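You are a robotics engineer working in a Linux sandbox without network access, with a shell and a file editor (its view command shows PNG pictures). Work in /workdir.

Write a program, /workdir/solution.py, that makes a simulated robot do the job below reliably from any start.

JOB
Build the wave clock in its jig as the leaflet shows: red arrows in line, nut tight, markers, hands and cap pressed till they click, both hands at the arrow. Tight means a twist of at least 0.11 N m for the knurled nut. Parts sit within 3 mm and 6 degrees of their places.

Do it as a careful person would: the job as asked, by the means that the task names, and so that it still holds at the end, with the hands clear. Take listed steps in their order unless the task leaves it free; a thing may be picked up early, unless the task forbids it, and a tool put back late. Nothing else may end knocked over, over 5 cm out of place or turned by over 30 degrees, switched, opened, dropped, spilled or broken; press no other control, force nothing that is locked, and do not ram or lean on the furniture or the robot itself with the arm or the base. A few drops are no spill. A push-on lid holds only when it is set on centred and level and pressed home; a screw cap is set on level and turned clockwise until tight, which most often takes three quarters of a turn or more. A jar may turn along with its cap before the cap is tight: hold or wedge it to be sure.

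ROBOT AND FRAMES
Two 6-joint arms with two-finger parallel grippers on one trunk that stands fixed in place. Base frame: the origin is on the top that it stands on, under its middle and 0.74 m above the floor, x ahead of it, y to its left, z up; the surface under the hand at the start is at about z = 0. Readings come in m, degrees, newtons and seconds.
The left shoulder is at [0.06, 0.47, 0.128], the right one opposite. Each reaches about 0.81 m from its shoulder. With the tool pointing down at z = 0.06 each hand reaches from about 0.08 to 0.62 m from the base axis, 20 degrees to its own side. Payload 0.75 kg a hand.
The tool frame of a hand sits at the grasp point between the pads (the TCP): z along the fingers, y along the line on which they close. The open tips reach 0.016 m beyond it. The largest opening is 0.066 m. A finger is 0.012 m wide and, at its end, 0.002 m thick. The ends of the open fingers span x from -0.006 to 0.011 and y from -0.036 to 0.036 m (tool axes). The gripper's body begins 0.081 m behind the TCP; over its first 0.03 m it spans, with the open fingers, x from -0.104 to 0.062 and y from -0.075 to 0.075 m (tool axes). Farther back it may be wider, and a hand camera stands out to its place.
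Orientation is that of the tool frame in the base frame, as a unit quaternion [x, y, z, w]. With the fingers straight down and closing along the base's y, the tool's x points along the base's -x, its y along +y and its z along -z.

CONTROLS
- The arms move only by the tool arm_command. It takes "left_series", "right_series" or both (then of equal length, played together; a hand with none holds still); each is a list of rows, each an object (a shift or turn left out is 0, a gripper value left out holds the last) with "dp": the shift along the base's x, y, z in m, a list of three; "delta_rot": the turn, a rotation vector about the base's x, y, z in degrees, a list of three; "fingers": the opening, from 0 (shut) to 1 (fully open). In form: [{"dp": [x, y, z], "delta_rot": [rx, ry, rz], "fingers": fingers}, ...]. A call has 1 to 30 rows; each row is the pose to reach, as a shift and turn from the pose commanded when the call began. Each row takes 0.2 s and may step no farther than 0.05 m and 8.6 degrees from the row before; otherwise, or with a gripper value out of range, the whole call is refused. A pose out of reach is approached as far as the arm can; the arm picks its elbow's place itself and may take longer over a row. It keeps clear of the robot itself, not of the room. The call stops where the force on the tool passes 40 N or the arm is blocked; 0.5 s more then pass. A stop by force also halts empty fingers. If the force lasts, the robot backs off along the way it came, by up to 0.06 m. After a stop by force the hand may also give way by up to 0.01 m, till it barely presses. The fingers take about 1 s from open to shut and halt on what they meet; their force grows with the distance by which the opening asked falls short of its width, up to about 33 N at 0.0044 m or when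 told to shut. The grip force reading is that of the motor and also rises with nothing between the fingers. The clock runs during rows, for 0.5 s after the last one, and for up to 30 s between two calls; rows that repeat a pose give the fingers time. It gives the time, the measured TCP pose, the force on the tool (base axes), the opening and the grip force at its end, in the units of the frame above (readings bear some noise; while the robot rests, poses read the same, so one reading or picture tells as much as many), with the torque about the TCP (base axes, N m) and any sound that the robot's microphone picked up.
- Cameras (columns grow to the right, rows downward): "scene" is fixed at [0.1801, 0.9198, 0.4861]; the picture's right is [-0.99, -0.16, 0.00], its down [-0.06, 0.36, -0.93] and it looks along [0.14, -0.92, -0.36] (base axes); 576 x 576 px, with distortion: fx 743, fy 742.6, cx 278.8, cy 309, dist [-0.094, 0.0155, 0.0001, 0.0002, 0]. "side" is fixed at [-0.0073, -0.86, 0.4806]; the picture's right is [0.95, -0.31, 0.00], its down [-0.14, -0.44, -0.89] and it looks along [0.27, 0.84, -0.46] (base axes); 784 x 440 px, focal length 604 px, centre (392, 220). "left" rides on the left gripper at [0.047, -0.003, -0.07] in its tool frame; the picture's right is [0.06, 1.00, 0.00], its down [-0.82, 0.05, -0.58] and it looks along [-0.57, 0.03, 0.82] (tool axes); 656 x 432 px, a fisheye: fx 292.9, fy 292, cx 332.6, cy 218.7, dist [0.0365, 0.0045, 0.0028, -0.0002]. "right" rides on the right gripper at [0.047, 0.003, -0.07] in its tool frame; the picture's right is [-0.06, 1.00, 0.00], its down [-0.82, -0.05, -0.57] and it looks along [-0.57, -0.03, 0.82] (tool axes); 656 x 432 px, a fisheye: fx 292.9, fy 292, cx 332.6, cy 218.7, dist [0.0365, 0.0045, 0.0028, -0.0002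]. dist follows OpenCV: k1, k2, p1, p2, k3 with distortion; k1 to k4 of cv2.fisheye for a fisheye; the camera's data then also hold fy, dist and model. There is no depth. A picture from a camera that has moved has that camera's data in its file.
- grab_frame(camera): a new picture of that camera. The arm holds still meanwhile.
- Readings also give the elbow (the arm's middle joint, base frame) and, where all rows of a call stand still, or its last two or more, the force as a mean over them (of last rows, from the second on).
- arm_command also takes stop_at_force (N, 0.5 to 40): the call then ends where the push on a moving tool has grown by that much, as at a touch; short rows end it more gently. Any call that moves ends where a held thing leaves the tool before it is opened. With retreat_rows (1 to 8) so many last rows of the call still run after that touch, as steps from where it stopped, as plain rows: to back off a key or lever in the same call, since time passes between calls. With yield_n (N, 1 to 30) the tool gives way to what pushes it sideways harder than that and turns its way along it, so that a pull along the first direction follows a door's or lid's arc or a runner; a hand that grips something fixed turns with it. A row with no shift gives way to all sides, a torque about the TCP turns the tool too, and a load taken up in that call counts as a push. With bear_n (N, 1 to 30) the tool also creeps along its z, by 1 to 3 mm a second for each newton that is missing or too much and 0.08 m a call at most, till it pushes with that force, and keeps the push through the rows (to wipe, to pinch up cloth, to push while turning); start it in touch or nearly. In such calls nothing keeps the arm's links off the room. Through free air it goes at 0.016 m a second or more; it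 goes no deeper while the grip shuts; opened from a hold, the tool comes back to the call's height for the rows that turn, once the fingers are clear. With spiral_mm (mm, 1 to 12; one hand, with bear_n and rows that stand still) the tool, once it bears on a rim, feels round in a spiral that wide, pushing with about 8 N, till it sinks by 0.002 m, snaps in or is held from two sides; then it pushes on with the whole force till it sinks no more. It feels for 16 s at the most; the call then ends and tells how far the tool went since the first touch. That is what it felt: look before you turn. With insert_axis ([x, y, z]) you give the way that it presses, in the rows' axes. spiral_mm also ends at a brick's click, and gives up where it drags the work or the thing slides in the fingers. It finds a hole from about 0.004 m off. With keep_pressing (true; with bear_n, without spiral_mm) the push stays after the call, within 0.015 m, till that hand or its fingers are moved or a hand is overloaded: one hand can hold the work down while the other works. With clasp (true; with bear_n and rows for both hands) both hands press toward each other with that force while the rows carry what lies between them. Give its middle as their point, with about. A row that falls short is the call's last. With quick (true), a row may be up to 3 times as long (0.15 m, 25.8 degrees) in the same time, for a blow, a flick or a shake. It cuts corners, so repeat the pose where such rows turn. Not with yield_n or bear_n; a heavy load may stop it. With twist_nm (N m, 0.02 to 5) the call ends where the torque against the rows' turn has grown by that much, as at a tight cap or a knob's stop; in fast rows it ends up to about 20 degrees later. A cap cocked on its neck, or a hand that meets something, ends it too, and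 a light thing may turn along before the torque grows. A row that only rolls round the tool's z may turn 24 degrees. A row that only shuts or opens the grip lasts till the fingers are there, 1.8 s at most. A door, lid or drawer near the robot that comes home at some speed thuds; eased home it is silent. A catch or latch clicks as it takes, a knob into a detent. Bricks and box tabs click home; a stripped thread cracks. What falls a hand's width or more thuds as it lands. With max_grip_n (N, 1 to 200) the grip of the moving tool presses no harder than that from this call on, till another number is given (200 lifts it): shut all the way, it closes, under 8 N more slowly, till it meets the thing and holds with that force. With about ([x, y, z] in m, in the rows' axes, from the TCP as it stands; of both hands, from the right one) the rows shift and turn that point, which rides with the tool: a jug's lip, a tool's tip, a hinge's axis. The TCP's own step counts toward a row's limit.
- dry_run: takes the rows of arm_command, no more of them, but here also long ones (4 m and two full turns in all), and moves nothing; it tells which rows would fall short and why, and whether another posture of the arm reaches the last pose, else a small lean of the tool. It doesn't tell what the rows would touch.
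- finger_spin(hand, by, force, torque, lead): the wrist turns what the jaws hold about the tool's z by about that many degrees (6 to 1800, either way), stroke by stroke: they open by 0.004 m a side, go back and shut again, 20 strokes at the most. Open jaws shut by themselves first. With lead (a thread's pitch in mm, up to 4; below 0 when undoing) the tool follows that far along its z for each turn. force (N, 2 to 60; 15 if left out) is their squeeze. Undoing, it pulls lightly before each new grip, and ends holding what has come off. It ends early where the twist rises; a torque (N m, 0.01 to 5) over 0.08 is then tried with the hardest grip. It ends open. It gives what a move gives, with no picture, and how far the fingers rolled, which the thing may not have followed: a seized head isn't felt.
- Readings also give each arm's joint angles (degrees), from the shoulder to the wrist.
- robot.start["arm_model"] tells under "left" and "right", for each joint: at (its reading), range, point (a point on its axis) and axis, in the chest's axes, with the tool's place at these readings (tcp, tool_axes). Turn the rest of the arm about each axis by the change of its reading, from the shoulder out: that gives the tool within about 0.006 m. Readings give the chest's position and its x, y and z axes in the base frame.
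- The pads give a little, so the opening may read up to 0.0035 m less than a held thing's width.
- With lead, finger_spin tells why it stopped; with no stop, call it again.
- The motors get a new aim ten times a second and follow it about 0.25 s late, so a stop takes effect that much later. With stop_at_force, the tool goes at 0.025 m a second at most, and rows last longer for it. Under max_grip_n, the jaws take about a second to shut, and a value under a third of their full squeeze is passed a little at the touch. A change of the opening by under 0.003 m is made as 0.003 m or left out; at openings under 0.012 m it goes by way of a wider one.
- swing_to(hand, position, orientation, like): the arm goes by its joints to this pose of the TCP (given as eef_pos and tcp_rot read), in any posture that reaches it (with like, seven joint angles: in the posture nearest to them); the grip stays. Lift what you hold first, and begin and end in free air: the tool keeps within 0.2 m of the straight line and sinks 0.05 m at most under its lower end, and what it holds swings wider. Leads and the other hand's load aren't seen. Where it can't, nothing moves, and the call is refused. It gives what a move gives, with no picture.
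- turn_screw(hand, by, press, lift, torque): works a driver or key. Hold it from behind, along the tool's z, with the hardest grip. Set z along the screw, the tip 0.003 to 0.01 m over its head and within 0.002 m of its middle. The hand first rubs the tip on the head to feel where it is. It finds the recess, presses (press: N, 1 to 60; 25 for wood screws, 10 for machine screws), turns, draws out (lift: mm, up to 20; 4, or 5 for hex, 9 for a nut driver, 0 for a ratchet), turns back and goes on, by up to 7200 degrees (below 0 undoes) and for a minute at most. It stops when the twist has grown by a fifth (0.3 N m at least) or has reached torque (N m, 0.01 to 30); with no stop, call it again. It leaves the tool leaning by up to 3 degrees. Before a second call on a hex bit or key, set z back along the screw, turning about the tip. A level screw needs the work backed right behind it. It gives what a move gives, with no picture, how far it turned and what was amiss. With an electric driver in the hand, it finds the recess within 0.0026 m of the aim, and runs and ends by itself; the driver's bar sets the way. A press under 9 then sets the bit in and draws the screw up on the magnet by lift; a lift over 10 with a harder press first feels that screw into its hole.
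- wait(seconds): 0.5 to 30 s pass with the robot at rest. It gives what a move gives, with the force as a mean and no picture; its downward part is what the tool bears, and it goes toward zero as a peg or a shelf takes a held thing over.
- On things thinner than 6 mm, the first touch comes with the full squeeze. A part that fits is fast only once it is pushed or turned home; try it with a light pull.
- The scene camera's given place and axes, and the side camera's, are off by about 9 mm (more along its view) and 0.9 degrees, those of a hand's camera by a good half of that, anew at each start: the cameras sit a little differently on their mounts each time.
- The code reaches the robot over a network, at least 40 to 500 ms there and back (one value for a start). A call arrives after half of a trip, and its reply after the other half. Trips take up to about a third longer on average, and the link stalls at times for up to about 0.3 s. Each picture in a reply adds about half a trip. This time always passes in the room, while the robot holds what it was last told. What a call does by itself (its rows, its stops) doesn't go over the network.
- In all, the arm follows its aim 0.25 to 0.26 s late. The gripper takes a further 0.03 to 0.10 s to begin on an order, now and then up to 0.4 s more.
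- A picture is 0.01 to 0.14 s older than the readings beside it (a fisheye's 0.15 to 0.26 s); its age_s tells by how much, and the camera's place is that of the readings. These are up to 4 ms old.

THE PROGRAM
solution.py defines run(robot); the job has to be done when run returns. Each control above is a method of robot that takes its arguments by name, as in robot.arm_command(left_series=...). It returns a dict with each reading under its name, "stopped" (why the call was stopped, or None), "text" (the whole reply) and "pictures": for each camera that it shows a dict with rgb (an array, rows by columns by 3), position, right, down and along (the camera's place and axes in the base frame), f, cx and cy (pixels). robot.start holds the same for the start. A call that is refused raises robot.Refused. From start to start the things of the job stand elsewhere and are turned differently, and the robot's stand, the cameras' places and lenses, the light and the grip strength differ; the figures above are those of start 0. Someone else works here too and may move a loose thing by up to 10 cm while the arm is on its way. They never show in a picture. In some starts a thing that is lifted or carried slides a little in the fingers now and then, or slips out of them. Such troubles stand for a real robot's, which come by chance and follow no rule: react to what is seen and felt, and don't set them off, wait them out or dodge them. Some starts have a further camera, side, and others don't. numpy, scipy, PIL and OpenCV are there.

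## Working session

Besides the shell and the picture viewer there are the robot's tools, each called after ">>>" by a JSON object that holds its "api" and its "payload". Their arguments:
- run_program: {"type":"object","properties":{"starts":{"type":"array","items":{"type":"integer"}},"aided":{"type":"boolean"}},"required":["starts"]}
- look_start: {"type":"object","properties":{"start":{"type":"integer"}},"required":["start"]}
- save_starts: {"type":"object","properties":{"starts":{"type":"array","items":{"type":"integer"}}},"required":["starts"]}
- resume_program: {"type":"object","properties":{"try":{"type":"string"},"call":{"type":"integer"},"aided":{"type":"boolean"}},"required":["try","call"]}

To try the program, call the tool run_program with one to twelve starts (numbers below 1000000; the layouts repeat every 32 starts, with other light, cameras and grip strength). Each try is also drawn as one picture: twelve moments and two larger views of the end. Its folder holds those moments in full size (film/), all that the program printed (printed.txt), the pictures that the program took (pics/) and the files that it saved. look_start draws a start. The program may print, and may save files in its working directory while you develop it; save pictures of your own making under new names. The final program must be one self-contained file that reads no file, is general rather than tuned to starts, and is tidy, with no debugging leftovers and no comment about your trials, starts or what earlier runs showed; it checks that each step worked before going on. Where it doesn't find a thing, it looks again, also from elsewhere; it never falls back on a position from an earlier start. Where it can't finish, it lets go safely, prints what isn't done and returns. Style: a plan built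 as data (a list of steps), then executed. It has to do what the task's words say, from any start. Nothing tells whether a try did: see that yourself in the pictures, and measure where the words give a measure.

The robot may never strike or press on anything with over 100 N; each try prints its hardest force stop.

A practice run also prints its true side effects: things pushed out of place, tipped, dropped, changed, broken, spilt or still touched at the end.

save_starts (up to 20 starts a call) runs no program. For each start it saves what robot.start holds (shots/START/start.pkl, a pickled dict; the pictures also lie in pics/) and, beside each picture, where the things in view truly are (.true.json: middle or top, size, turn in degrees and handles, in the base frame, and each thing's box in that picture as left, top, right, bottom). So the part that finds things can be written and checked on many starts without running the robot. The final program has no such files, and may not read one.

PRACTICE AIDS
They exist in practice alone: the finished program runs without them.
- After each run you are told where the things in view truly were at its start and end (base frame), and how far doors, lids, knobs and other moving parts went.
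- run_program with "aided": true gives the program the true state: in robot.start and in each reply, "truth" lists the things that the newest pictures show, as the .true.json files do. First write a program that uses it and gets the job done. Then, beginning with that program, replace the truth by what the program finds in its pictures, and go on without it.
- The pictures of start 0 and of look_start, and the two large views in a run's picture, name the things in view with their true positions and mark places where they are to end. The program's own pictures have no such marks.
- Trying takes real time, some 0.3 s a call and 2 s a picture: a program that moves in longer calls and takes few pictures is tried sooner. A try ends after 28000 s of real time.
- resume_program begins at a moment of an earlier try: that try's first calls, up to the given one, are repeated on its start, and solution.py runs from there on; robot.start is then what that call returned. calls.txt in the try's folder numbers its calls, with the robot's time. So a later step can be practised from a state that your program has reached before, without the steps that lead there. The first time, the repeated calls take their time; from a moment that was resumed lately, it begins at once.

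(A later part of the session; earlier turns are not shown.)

```bash
cd /workdir; cat solution.py; cat dev/tr.py; ls runs | tail -5
```

```text
import sys; sys.path.insert(0,'/workdir/dev')
from tr import *
def run(robot): drive(robot,'/workdir/runs/028_start6/ck_8.pkl',21,99,1)
# practice harness: tracing, checkpoints
import sys,time,pickle,os,traceback,inspect as _i
import lib
from lib import *
from hx import Rec,mm,note
import dv
np.set_printoptions(precision=3,suppress=True,linewidth=190)
LOG=None; FITS=[]; RB=None; JOB=None
def log(*a): print(f'#{RB.n if RB else 0}',*a,file=LOG,flush=True)
def ps(p): return f'{mm(p.p)} yaw{p.yaw:.1f} tilt{p.tilt:.1f}'
def caller():
    f=sys._getframe(2)
    while f.f_code.co_name.startswith('<') or f.f_code.co_name=='tried': f=f.f_back
    return f.f_code.co_name
def install():
    fp,fs,look,nt=lib.fit_part,lib.fit_shape,Arm.look,Arm.note
    def keep(who,what,start,f,views):
        FITS.append((RB.n,who,what,f,[(p.call,p.side,c,p.width) for p,c in views]))
        log('  fit',who,getattr(what,'name',None) or getattr(what,'func',what).__name__,'d',mm(f.pose.p-start.p),turn_of(f.pose.R@start.R.T).round(1),'sup %.2f/%d'%(f.support,f.count),'->',ps(f.pose) if who!='measure_load' else mm(f.pose.p))
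    def fit_part(kind,start,sigma,views,reach=0.004):
        f=fp(kind,start,sigma,views,reach); who=caller()
        if who=='see': FITS.append((RB.n,who,kind,f,[(p.call,p.side,c,p.width) for p,c in views]))
        elif who!='examine': keep(who,kind,start,f,views)
        return f
    def fit_shape(shape,start,sigma,views,reach=0.004):
        f=fs(shape,start,sigma,views,reach); keep(caller(),shape,start,f,views); return f
    lib.fit_part,lib.fit_shape=fit_part,fit_shape
    def look2(s): p=look(s); p.call=RB.n; return p
    Arm.look=look2
    def note2(s,reply,adrift=False):
        r=nt(s,reply,adrift); t=note(reply)
        if t or reply['stopped']: log('  NOTE',s.side,reply['stopped'],t,'at',mm(s.pose.p),'w',s.width)
        return r
    Arm.note=note2
    ex=Stock.examine
    def examine(s,k,pl,y,P,known=None):
        r=ex(s,k,pl,y,P,known)
        if r[1] and (r[0]>0.45 or known):
            FITS.append((RB.n,'examine',k,Fit(r[1],0,r[0],0),[(p.call,p.side,c,p.width) for p,c in s.best_views(P,k.middle(r[1]))]))
            if len(P)<3: log('  examine',k.name,'%.2f'%r[0],ps(r[1]),'d',known and mm(r[1].p-known.p))
        return r
    Stock.examine=examine
    def wrapm(cls,name,fmt):
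        m=getattr(cls,name)
        def w(s,*a,**k):
            t=time.process_time(); r=m(s,*a,**k); log(' ',name,fmt(s,r,*a,**k),'cpu%.1f'%(time.process_time()-t)); return r
        setattr(cls,name,w)
    def fm(s,r,part,base,goals,final=True):
        if not r: return f'{part.kind.name} {ps(part.pose)} {base} NONE'
        arm,tool,l=r; g=s.places[base]@l.goal@l.held.inverse()
        return f'{part.kind.name} {ps(part.pose)} {arm.side} lean {180-tool.tilt:.0f}/{180-g.tilt:.0f} depth {1000*(TIP-l.held(Z*part.kind.height/2)[2]):.1f} to {base} {ps(s.places[base]@l.goal)} q {arm.joints(tool).round()} {arm.joints(g).round()}'
    wrapm(Handler,'plan_move',fm)
    wrapm(Handler,'take',lambda s,r,arm,tool,l:f'w {arm.width}')
    wrapm(Handler,'press',lambda s,r,*a,**k:f'height {r*1000:.1f}')
    wrapm(Stock,'survey',lambda s,r,*a:str({k.name:s.missing(k) for k in KIT if s.missing(k)}))
    wrapm(Job,'plan_dial_grip',lambda s,r:f'{ps(r[0])} q {s.left.joints(r[0]).round()} {s.left.joints(s.dial_over_seat(r[1],.011)).round()}')
    def miss(tag,arm):
        if JOB and arm.load and arm.load.part.kind is not DIAL:
            t=JOB.aim(arm); log('   ',tag,mm(arm.pose.p-t.p),turn_of(arm.pose.R@t.R.T).round(1),'F',arm.force,'w',arm.width)
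        else: log('   ',tag,'at',mm(arm.pose(PINCH)),'F',arm.force)
    pu,sd=Arm.push,Arm.send
    def push(s,goal,forces,at):
        if tuple(forces)==(2,4,4,4): miss('down',s)
        pu(s,goal,forces,at); miss('push%d'%forces[-1],s)
    def send(s,c,opening=None,**o):
        sd(s,c,opening,**o)
        if 'bear_n' in o: miss('spiral',s)
    Arm.push,Arm.send=push,send
    wrapm(Job,'see',lambda s,r,k,seat,*a:f'{k.name} d {mm(r.pose.p-seat.p)} {ps(r.pose)} sup {r.support:.2f}/{r.count} dial {ps(s.places["dial"])} jig yaw {s.places["jig"].yaw:.1f}')
    wrapm(Job,'nut_holds',lambda s,r,arm:f'{r} {arm.twist}')
    Job.recover=(lambda m:lambda s:(log('RECOVER'),m(s)))(Job.recover)
    lib.print=lambda *a:(log('PRINT',*a),print(f'#{RB.n}',*a))
    lg=Handler.let_go
    def let_go(s,arm,*a):
        if arm.load: log('  let_go',ps(arm.pose@arm.load.held),'miss',mm(arm.pose.p-s.aim(arm).p))
        return lg(s,arm,*a)
    Handler.let_go=let_go
def save(job,name):
    pics=job.cal.pictures; job.cal.pictures=[] if name!=2 else pics
    for p in pics: p.forget()
    for a in job.arms.values(): a.robot=None; a.reply={k:v for k,v in a.reply.items() if k!='pictures'}
    pickle.dump((RB.n,job),open(f'ck_{name}.pkl','wb')); job.cal.pictures=pics
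    for a in job.arms.values(): a.robot=RB
def begin(robot,ck=None):
    global LOG,RB,JOB
    LOG=open('log.txt','w'); install()
    if ck:
        n,job=pickle.load(open(ck,'rb')); RB=Rec(robot,n)
        for a in job.arms.values(): a.robot=RB; a.read(robot.start); a.clicks=job.clicks
    else: RB=Rec(robot); job=Job(RB)
    JOB=job; return job
def end(job): job.cal.pictures=[]; pickle.dump((FITS,job.cal),open('fits.pkl','wb'))
def drive(robot,ck=None,only=range(99),hook=None):
    job=begin(robot,ck)
    try:
        if hook: hook(job)
        for k,(name,action) in enumerate(job.plan()):
            if k not in only: continue
            log('STEP',k,name); n=RB.n
            if not job.attempt(action): print('gave up at',k,name); break
            if RB.n>n: save(job,k); log('DONE',k,'clock',max(job.right.reply['clock'],job.left.reply['clock']))
        else: print('all done, call',RB.n)
        job.stand_down()
    except Exception: print(traceback.format_exc()[-900:])
    finally: end(job)
027_start6
028_start6
029_start6
030_start6
031_start6
```

```bash
cd /workdir; cat src/k_job.py; wc src/*
```

```text
# ---------------------------------------------------------------- the job

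MOVEMENT_TOP, SHOULDER_TOP, PIN_TOP = (POCKET_FLOOR + z for z in (0.016, 0.032, 0.0545))
FACE = POST_TOP + DIAL_THICKNESS
DIAL = Kind('dial', 'steel', DIAL_THICKNESS, DIAL_THICKNESS, [drum(2000 * DIAL_RADIUS, -6, 0)[k::4] for k in range(4)])
DIAL_LEAN = 6.5
PRESSES = (12, 20, 28, 34)
NUT_SEAT, NUT_TWIST = FACE + BRASS.height, 0.22
# For the parts that click on to the shaft: the heights at which they meet their spindle and at which they are home.
SPINDLES = {HOUR: (0.073, 0.0652), MINUTE: (0.081, 0.0732), CAP: (0.086, 0.0812)}
ATTEMPTS = 4


def drawn_back(tool):
    return tool.shifted(-0.055 * unit(tool.R[:, 2] * [1, 1, 0]))


class Job(Handler):
    """The leaflet's steps. Each raises Setback unless it has seen or felt that it worked."""
    clock_base = 'jig'

    def fitted(self, kind):
        return next(part for part in self.parts if part.kind is kind and part.fitted)

    def on_shaft(self, z):
        """The pose on the shaft at a height, facing the arrow."""
        return level([*self.fitted(MOVEMENT).pose.p[:2], z], self.places[self.clock_base].yaw)

    def fetch_for_shaft(self, kind, z):
        return self.fetch(kind, self.clock_base, self.places[self.clock_base].inverse() @ self.on_shaft(z))

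    def record(self, part, pose):
        part.pose, part.fitted = pose, True
        self.parts.append(part)

    def take_in_bench(self):
        self.survey(KIT, self.scenes())
        for picture in self.cal.pictures:
            picture.forget()

    def fit_movement(self):
        """Dips one corner into the pocket, slides it against the walls and lays the movement flat."""
        arm = self.fetch(MOVEMENT, 'jig', level(Z * (POCKET_FLOOR + 0.0035)))
        self.deliver(arm, 0.025)
        part, held, seat = arm.load.part, arm.load.held, self.places['jig'] @ level(Z * POCKET_FLOOR)
        corner = np.array([-0.028, -0.028 * SENSE[arm.side], 0])
        inward = seat.R @ unit(-corner)

        def tool(tipped, inset):
            return seat.turned(np.cross(inward, Z) * 5.5 * tipped, seat(corner)).shifted(inward * inset + Z * 0.0005) @ held.inverse()

        for _ in range(3):
            arm.settle(tool(1, 0.004).shifted(Z * 0.011), 0.0008, 0.003)
            arm.go(tool(1, 0.004), step=0.003, free=False)
            arm.follow([arm.yielding(tool(1, 0.004 - 0.0065 * k), -k * (inward + Z), held(corner)) for k in (0.25, 0.5, 0.75, 1, 1)], free=False)
            arm.follow([arm.yielding(tool(1 - k, -0.002), -0.6 * inward - (1 + 3 * k) * Z, held.p) for k in (0.2, 0.4, 0.6, 0.8, 1, 1)], free=False)
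            if (arm.pose @ held).p[2] < POCKET_FLOOR + 0.003:
                break
            arm.go(arm.pose.shifted(Z * 0.012), step=0.006, free=False)
            self.deliver(arm, 0.025)
            held, seat = arm.load.held, self.places['jig'] @ level(Z * POCKET_FLOOR)
        else:
            raise Setback('the movement does not go into the pocket')
        arm.go(arm.pose, free=False)
        self.let_go(arm, 0.04)
        part.pose = seat
        self.parts.append(part)
        views = list(map(self.view, self.close_views(seat(Z * 0.02), 0.18, arm)))
        fits = [fit_part(SHAFT, seat.shifted(Z * lift), (2, 2, 3, 3, 3, 0.01), views) for lift in (0, 0.005)]
        part.pose = max(fits, key=lambda fit: fit.count).pose
        if max(fit.support for fit in fits) < 0.5 or abs(part.pose.p[2] - POCKET_FLOOR) > 0.002 or part.pose.tilt > 2.5:
            raise Setback('the movement does not lie flat in the pocket')
        part.pose, part.fitted = fit_part(SHAFT, level([*part.pose.p[:2], POCKET_FLOOR], seat.yaw), (1, 1, 0.5, 0.01, 0.01, 0.01), views, 0.002).pose, True

    def thread(self, kind, z):
        """Lowers a part over the shaft to the height z and lets go of it there."""
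        arm = self.fetch_for_shaft(kind, z)
        part, tool = arm.load.part, self.deliver(arm, PIN_TOP + 0.014 - z)
        arm.settle(tool.shifted(Z * (PIN_TOP + 0.005 - z)), 0.0006, 0.0015)
        arm.go(tool.shifted(Z * 0.004), step=0.005, free=False)
        arm.go(tool, step=0.003, free=False)
        self.check_grip(arm)
        if arm.pose.p[2] - tool.p[2] > 0.004:
            raise Setback(f'the {kind.name} does not go over the shaft')
        self.let_go(arm, 0.015)
        self.record(part, self.on_shaft(z))

    def tamp(self, kind, seat):
        """Presses a washer down round the shaft, which also tells how high it sits."""
        washer = self.fitted(kind)
        washer.pose = self.on_shaft(seat)
        if self.press(washer.pose(Z * kind.height), 0.013, [4], 0.014, [self.fitted(MOVEMENT)]) > 0.003:
            raise Setback(f'the {kind.name} does not sit on its seat')

    def clear_jig(self):
        """Takes away the loose parts that the dial would cover."""
        jig = self.places['jig'].p
        self.take_stock(list(self.looks(self.right, jig, 0.24, 4 if any(map(self.missing, KIT)) else 2, VIEWS, 20)), jig, DIAL_RADIUS + 0.04)
        for _ in range(len(self.parts)):
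            for arm in self.arms.values():
                if arm.load:
                    self.set_down(arm)
            covered = [part for part in self.loose() if norm((part.middle - jig)[:2]) < DIAL_RADIUS + 0.025]
            if not covered:
                return
            if self.inspect(covered[0]):
                self.restage(covered[0])
        raise Setback('the jig could not be cleared')

    def dial_over_seat(self, held, height):
        """The left tool's pose that holds the dial at a height over its seat, its far side leaning down."""
        tool = self.on_shaft(FACE) @ held.inverse()
        return tool.turned(np.cross(Z, unit(tool.R[:, 2])) * DIAL_LEAN, self.on_shaft(FACE).p).shifted(Z * height)

    def dial_carry(self, tool, held):
        """The tool poses that carry the dial from its stand to above its seat."""
        start, end = tool.shifted(Z * 0.08) @ held, self.dial_over_seat(held, 0.06) @ held
        return [start.towards(end, part) @ held.inverse() for part in (0, 0.25, 0.5, 0.75, 1)]

    def plan_dial_grip(self):
        """The left tool's pose at the dial's rim, and the dial's pose in that tool, that leave most room on the whole way."""
        arm, dial, solids, best = self.left, self.places['dial'], self.solids(['dial']), (0.0, None)
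        rim = np.vstack(DIAL.solids)
        for skew, side, roll in itertools.product((0, 15, -15, 30, -30, 45, -45), range(0, 360, 5), (90, -90)):
            tool = Pose(dial.p + 0.092 * heading(side) + Z * 0.0205, attitude(side + 180 + skew, 80, roll))
            held = tool.inverse() @ dial.shifted(Z * 0.0235).turned(heading(side + 270 + skew) * 10, tool.p)
            end = self.dial_over_seat(held, 0.011)
            poses = [tool, drawn_back(tool), end, drawn_back(end)] + self.dial_carry(tool, held)
            if not all(map(arm.reaches, poses)):
                continue
            joints = np.array([arm.joints(pose) for pose in poses])
            room = min(0.02, (joints[:, 2].min() - 30) / 1000, (np.abs(joints[:, 4]).min() - 10) / 700, (JOINT_RANGE[:, 1] - joints).min() / 400) - abs(skew) / 9000
            for k, pose in enumerate(poses):
                if room > best[0]:
                    low = [solid for solid in solids[1:] if k > 1 or solid is not self.stand]
                    room = min(room, self.headroom(arm, pose), gap(low, pose(hand_points(FULL_OPENING))), gap(low, *limb_balls(self.cal, 'left', joints[k])),
                               gap(self.tall_solids(), (pose @ held)(rim)) if k > 3 else 1)
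            if room > best[0]:
                best = room, (tool, held)
        if not best[1]:
            raise Setback('the left hand finds no way to take the dial to the jig')
        return best[1]

    def take_dial(self):
        """Slides the open left hand over the dial's rim, shuts it and carries the dial to above the jig."""
        arm = self.left
        if not self.refit('dial', self.close_views(self.places['dial'].p, 0.2, arm)):
            self.find_again('dial')
        tool, held = self.plan_dial_grip()
        self.travel(arm, drawn_back(tool).shifted(Z * 0.03), opening=FULL_OPENING, rest=2)
        fit_shape(dial_shape, self.places['dial'], (2, 2, 0.3, 0.1, 0.1, 1.5), [self.view(arm.look())])
        arm.settle(drawn_back(tool), 0.001, 0.0015)
        arm.go(tool, step=0.01, free=False)
        arm.fingers(0, 8, max_grip_n=200)
        if not 0.003 < arm.width < 0.009:
            self.release_dial()
            raise Setback('the dial was not gripped')
        arm.load, arm.doubt = Load(Part(DIAL, self.places.pop('dial')), held, 'jig', Pose(), origin=tool), 1.0
        arm.go(*self.dial_carry(tool, held), step=0.02)

    def release_dial(self):
        """Lowers the dial's near rim on the opening finger and draws the hand back."""
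        arm = self.left
        for opening in (0.012, 0.024, 0.038, 0.052, FULL_OPENING):
            arm.fingers(opening, 2)
        arm.load = None
        arm.go(drawn_back(arm.pose), step=0.01, free=False)

    def watch_dial(self, expected, reach):
        """The dial's pose as the right camera sees it."""
        views = [self.view(self.right.look())]
        fit = fit_shape(partial(dial_shape, centre=False), expected, (6, 6, 6, 3, 3, 4), views, reach)
        fit = fit_shape(partial(dial_shape, centre=False), fit.pose, (2, 2, 2, 1, 1, 3), views, 0.004)
        if fit.support < 0.4:
            raise Setback('the dial is not where it should be')
        return fit.pose

    def fit_dial(self):
        """The left hand carries the dial by its rim; the right camera guides it over the shaft and on to the posts."""
        left, right = self.left, self.right
        if not left.load and 'dial' not in self.places:
            raise Setback('the dial has been dropped')
        if not left.load:
            self.take_dial()
        load = left.load
        left.settle(self.dial_over_seat(load.held, 0.06), 0.003, 0.003)
        self.check_grip(left)
        in_the_way = [pillar(centre - Z * 0.08, 0.12, 0.16) for centre in (*limb_balls(self.cal, 'left', left.q)[0], left.pose(-Z * 0.06))]
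        viewpoints = self.viewpoints(right, self.on_shaft(PIN_TOP).p, 0.21, [(pitch, roll, 0) for pitch in (0, 12, -12, 24) for roll in (0, 60, -60)])
        viewpoint = next((pose for pose in viewpoints if gap(in_the_way, pose(hand_points(FULL_OPENING))) > 0.01 and pose.p[2] > 0.16), None)
        if viewpoint is None:
            raise Setback('the right camera cannot watch the dial')
        right.go(right.pose.shifted(Z * max(0, viewpoint.p[2] - right.pose.p[2])), viewpoint, rest=2)
        for height, within in ((0.06, 0.01), (0.042, 0.001), (0.0165, 0.0005)):
            for _ in range(6):
                left.go(self.dial_over_seat(load.held, height), step=0.007, rest=2, free=height > 0.02)
                seen = self.watch_dial(left.pose @ load.held, 0.012 if height > 0.05 else 0.004)
                load.held = left.pose.inverse() @ seen
                if norm((seen(-Z * 0.003) - self.on_shaft(0).p)[:2]) < within:
                    break
        left.go(self.dial_over_seat(load.held, 0.0095), step=0.003, rest=2, free=False)
        self.places['dial'] = self.on_shaft(FACE)
        self.release_dial()
        seen = self.watch_dial(self.on_shaft(FACE), 0.008)
        self.places['dial'] = level([*seen.p[:2], FACE], seen.yaw)
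        self.travel(left, REST['left'], alone=False)
        if abs(seen.p[2] - FACE) > 0.002 or seen.tilt > 1.5 or abs(wrap(seen.yaw - self.places['jig'].yaw)) > 3:
            raise Setback('the dial does not lie right on its posts')
        self.clock_base = 'dial'

    def see(self, kind, seat, arm=None):
        """How a part that should have this pose on the dial shows in close views."""
        pictures = self.close_views(seat.p, 0.17 if kind in POINTED else 0.15, arm)
        self.refit('dial', pictures)
        starts = [seat.shifted(Z * lift).turned(Z * yaw) for lift in (-0.003, 0, 0.003, 0.007) for yaw in ((0, 7, -7, 15, -15) if kind in POINTED else (0,))]
        fits = (fit_part(kind, start, (1.5, 1.5, 3, 1, 1, 4 if kind in POINTED else 0.01), list(map(self.view, pictures))) for start in starts)
        return max(fits, key=lambda fit: fit.count)

    def nut_holds(self, arm):
        """Turns the gripped nut on by small steps; tells whether it took the full twist twice running."""
        twists = []
        while len(twists) < 3 or (len(twists) < 12 and max(twists[-2:]) > 0.08):
            arm.send([arm.command.turned(arm.command.R[:, 2] * roll, arm.command(PINCH)) for roll in (1.5, 3, 3, 3, 3)])
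            twists.append(arm.twist)
            if len(twists) > 1 and min(twists[-2:]) > NUT_TWIST:
                return True
        return False

    def tighten_nut(self):
        """Runs the nut down stroke by stroke, bearing on it so that the clock stays still, until it takes the twist."""
        nut, arm = self.fitted(NUT), self.left
        nut.pose = level(self.see(NUT, nut.pose, arm).pose.p)
        yaw, opening = bearing(nut.pose.p - SHOULDER['left']), opening_for(NUT)

        def tool(roll, push=0):
            R = attitude(yaw, 0, roll)
            return arm.yielding(Pose([*nut.pose.p[:2], max(nut.pose.p[2] + 0.0015, NUT_SEAT + 0.0022)] - R @ PINCH, R), -Z * push, PINCH)

        self.travel(arm, tool(-120).shifted(Z * 0.03), opening=opening)
        arm.settle(tool(-120).shifted(Z * 0.012), 0.001, 0.002)
        for _ in range(22):
            arm.go(tool(-120), step=0.005)
            arm.settle(tool(-120), 0.001, 0.001, 4)
            arm.fingers(0, 4, max_grip_n=200)
            arm.follow([tool(-120, 6)], free=False)
            arm.follow([tool(roll, 6) for roll in np.linspace(-112, 88, 26)] + [tool(88)], free=False, twist_nm=0.07)
            tight = (arm.cut_short or arm.twist > 0.1) and self.nut_holds(arm)
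            if abs(arm.width - NUT.width) > 0.004:
                raise Setback('the fingers have lost the nut')
            arm.fingers(opening, 3)
            nut.pose.p[2] = max(NUT_SEAT, nut.pose.p[2] - 0.00045)
            if tight:
                break
        else:
            raise Setback('the nut does not get tight')
        arm.go(arm.pose.shifted(Z * 0.035), step=0.01, free=False)
        nut.pose = self.on_shaft(NUT_SEAT)
        if self.see(NUT, nut.pose, arm).pose.p[2] > NUT_SEAT + 0.002:
            raise Setback('the nut is not down on its washer')

    def push_in(self, arm, entry):
        """Lowers the load, which meets its seat's rim entry above its goal, feels for the way in, presses it home and lets go."""
        load, tool, clicks = arm.load, self.aim(arm), sum(self.clicks)
        kind, seat, at = load.part.kind, self.places['dial'] @ load.goal, load.held.p

        def clicked():
            return sum(self.clicks) > clicks

        def entered():
            return clicked() or arm.pose.p[2] - tool.p[2] < entry - 0.0015

        arm.settle(tool.shifted(Z * (entry + 0.0025)), 0.0004, 0.0012, 8)
        arm.go(tool.shifted(Z * (entry - 0.002)), step=0.0015, free=False)
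        arm.push(tool.shifted(Z * (entry - 0.003)), (2, 4, 4, 4), at)
        if not entered():
            arm.send([arm.command] * 5, bear_n=10, spiral_mm=3, insert_axis=[0, 0, -1])
        if not clicked():
            self.bear(arm, Pose([*arm.pose.p[:2], tool.p[2]], tool.R), at, PRESSES if entered() else PRESSES[:1])
            arm.push(Pose(arm.pose.p, tool.R), (8, 5, 3, 3), at)
        self.check_grip(arm)
        if not entered():
            raise Setback(f'the {kind.name} does not find its way in')
        self.let_go(arm)
        seen = None if clicked() else self.see(kind, seat, arm)
        if seen and (seen.support < 0.4 or norm(seen.pose.p - seat.p) > 0.0035):
            self.parts.append(Part(kind, seen.pose))
            raise Setback(f'the {kind.name} has not gone in')
        self.record(load.part, self.places['dial'] @ load.goal)

    def press_home(self):
        """Presses on the push-fit parts with the fingertips, the latest first, until there has been a click for each."""
        parts = [part for part in self.parts if part.fitted and part.kind in PUSH_FITS]
        for part in parts[::-1]:
            if sum(self.clicks) < len(parts) and (part.kind.peg or part is parts[-1]):
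                self.press(part.pose(Z * part.kind.height), 0.008 * (part.kind in POINTED), PRESSES)
        if sum(self.clicks) < len(parts):
            print('A part was pressed with all force, but not heard to click.')
        self.clicks[:] = [len(parts)]

    def fit_marker(self, hour):
        kind = SMALL if hour % 3 else LARGE
        arm = self.fetch(kind, 'dial', level(dial_hole(hour)))
        self.deliver(arm, 0.02)
        self.push_in(arm, kind.peg)

    def fit_on_shaft(self, kind):
        entry, seat = SPINDLES[kind]
        arm = self.fetch_for_shaft(kind, seat)
        tool = self.deliver(arm, PIN_TOP + 0.014 - seat)
        if kind is not CAP:
            arm.settle(tool.shifted(Z * (PIN_TOP + 0.005 - seat)), 0.0006, 0.0015)
        self.push_in(arm, entry - seat)

    def point_hand(self, kind):
        """Turns a hand by its hub until it has clicked and is seen to point at the arrow."""
        hand = self.fitted(kind)
        for _ in range(4):
            self.press_home()
            seen = self.see(kind, hand.pose)
            if seen.support < 0.4:
                raise Setback(f'the {kind.name} is not seen on the shaft')
            hand.pose, error = level(hand.pose.p, seen.pose.yaw), wrap(seen.pose.yaw - self.places['dial'].yaw)
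            if abs(error) < 2.5:
                return
            move = self.plan_move(hand, 'table', [hand.pose.turned(-Z * error)])
            if not move:
                break
            arm, tool, _ = move
            self.travel(arm, tool.shifted(Z * 0.025), opening=opening_for(kind))
            arm.go(tool, step=0.007)
            arm.settle(tool, 0.0007, 0.001, 4)
            arm.fingers(0, 6, max_grip_n=200)
            arm.go(arm.pose.turned(-Z * error, hand.pose.p), free=False)
            self.let_go(arm)
        raise Setback(f'the {kind.name} does not point at the arrow')

    def check_clock(self):
        """Looks the finished clock over."""
        pictures = list(self.looks(self.left, self.on_shaft(FACE).p, 0.22, 3, CLOSE_VIEWS, 20))
        if not self.refit('dial', pictures) or abs(wrap(self.places['dial'].yaw - self.places['jig'].yaw)) > 5:
            raise Setback('the red arrows are not seen in line')
        for part in (part for part in self.parts if part.kind in (MINUTE, CAP)):
            fit = fit_part(part.kind, part.pose, (1, 1, 1.5, 0.5, 0.5, 2), list(map(self.view, pictures)))
            if fit.support < 0.3 or norm(fit.pose.p - part.pose.p) > 0.003 or (part.kind is MINUTE and abs(wrap(fit.pose.yaw - self.places['dial'].yaw)) > 5):
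                raise Setback(f'the {part.kind.name} is not seen in its place')

    def back_off(self, arm):
        """Draws a hand away from what it may be touching; its load it keeps."""
        if arm.load and arm.width < arm.load.part.kind.width - 0.005:
            arm.load = None
        if gap(self.solids(), arm.pose(hand_points(arm.width))) < 0.02:
            if not arm.load:
                arm.fingers(min(FULL_OPENING, arm.width + 0.011))
            arm.go(drawn_back(arm.pose) if arm.pose.tilt < 115 and not arm.load else arm.pose.shifted(Z * 0.03), step=0.008, free=False)

    def recover(self):
        """After a setback, brings both hands clear and looks for whatever has got lost."""
        for arm in self.arms.values():
            self.back_off(arm)
        lost = list(filter(self.missing, KIT))
        if lost and self.parts and not any(arm.load for arm in self.arms.values()):
            self.survey(lost)

    def put_back(self, arm):
        """Returns the load to where it was taken from."""
        origin = arm.load.origin
        if arm.load.part.kind is DIAL:
            arm.go(*self.dial_carry(origin, arm.load.held)[::-1], origin, step=0.015, free=False)
            self.release_dial()
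        else:
            self.travel(arm, origin.shifted(Z * 0.02))
            arm.go(origin.shifted(Z * 0.001), step=0.005, free=False)
            self.let_go(arm)

    def stand_down(self):
        """Lets go of everything and takes both arms away from the work."""
        for arm in sorted(self.arms.values(), key=lambda arm: bool(arm.load)):
            with suppress(Setback):
                self.back_off(arm)
                if arm.load:
                    self.put_back(arm)
                self.travel(arm, REST[arm.side], alone=False, opening=FULL_OPENING)

    def attempt(self, action):
        """Carries out one step, trying again after a setback; tells whether it worked."""
        for number in range(ATTEMPTS):
            try:
                if number:
                    self.recover()
                action()
                return True
            except Setback as setback:
                print(f'Setback: {setback}.')
        return False

    def plan(self):
        """The steps, in the leaflet's order, each as a name and an action."""
        steps = [('cameras placed against the fingers', self.learn_fingers),
                 ('left arm calibrated', self.calibrate_left),
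                 ('right arm calibrated', self.calibrate_right),
                 ('parts found', self.take_in_bench),
                 ('movement in the pocket', self.fit_movement),
                 ('rubber washer on the shaft', partial(self.thread, RUBBER, MOVEMENT_TOP + 0.006)),
                 ('rubber washer down', partial(self.tamp, RUBBER, MOVEMENT_TOP)),
                 ('room for the dial', self.clear_jig),
                 ('dial on the posts, arrows in line', self.fit_dial),
                 ('brass washer on the shaft', partial(self.thread, BRASS, FACE + 0.006)),
                 ('brass washer down', partial(self.tamp, BRASS, FACE)),
                 ('nut on the shaft', partial(self.thread, NUT, SHOULDER_TOP)),
                 ('nut tight', self.tighten_nut)]
        for hour in (12, 3, 6, 9, 1, 2, 4, 5, 7, 8, 10, 11):
            steps += [(f'marker at {hour} in its hole', partial(self.fit_marker, hour)), (f'marker at {hour} clicked', self.press_home)]
        for kind in (HOUR, MINUTE):
            steps += [(f'{kind.name} on the shaft', partial(self.fit_on_shaft, kind)), (f'{kind.name} clicked, at the arrow', partial(self.point_hand, kind))]
        return steps + [('red cap on the shaft', partial(self.fit_on_shaft, CAP)), ('red cap clicked', self.press_home), ('clock looked over', self.check_clock)]


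def run(robot):
    job = Job(robot)
    steps = job.plan()
    try:
        while steps and job.attempt(steps[0][1]):
            steps.pop(0)
    finally:
        job.stand_down()
    print('Not done: ' + '; '.join(name for name, _ in steps) + '.' if steps else 'The clock is built.')
   149    652   4921 src/a_geometry.py
   243   1373  10974 src/b_camera.py
   139    787   7368 src/c_calibration.py
   148   1005   7908 src/d_landmarks.py
   173   1121   9280 src/e_arm.py
   133    883   6909 src/f_parts.py
    59    417   3080 src/g_room.py
   217   1380  12001 src/h_bench.py
   184   1388  11284 src/i_stock.py
   314   1984  16455 src/j_handling.py
   428   2516  23001 src/k_job.py
  2187  13506 113181 total
```

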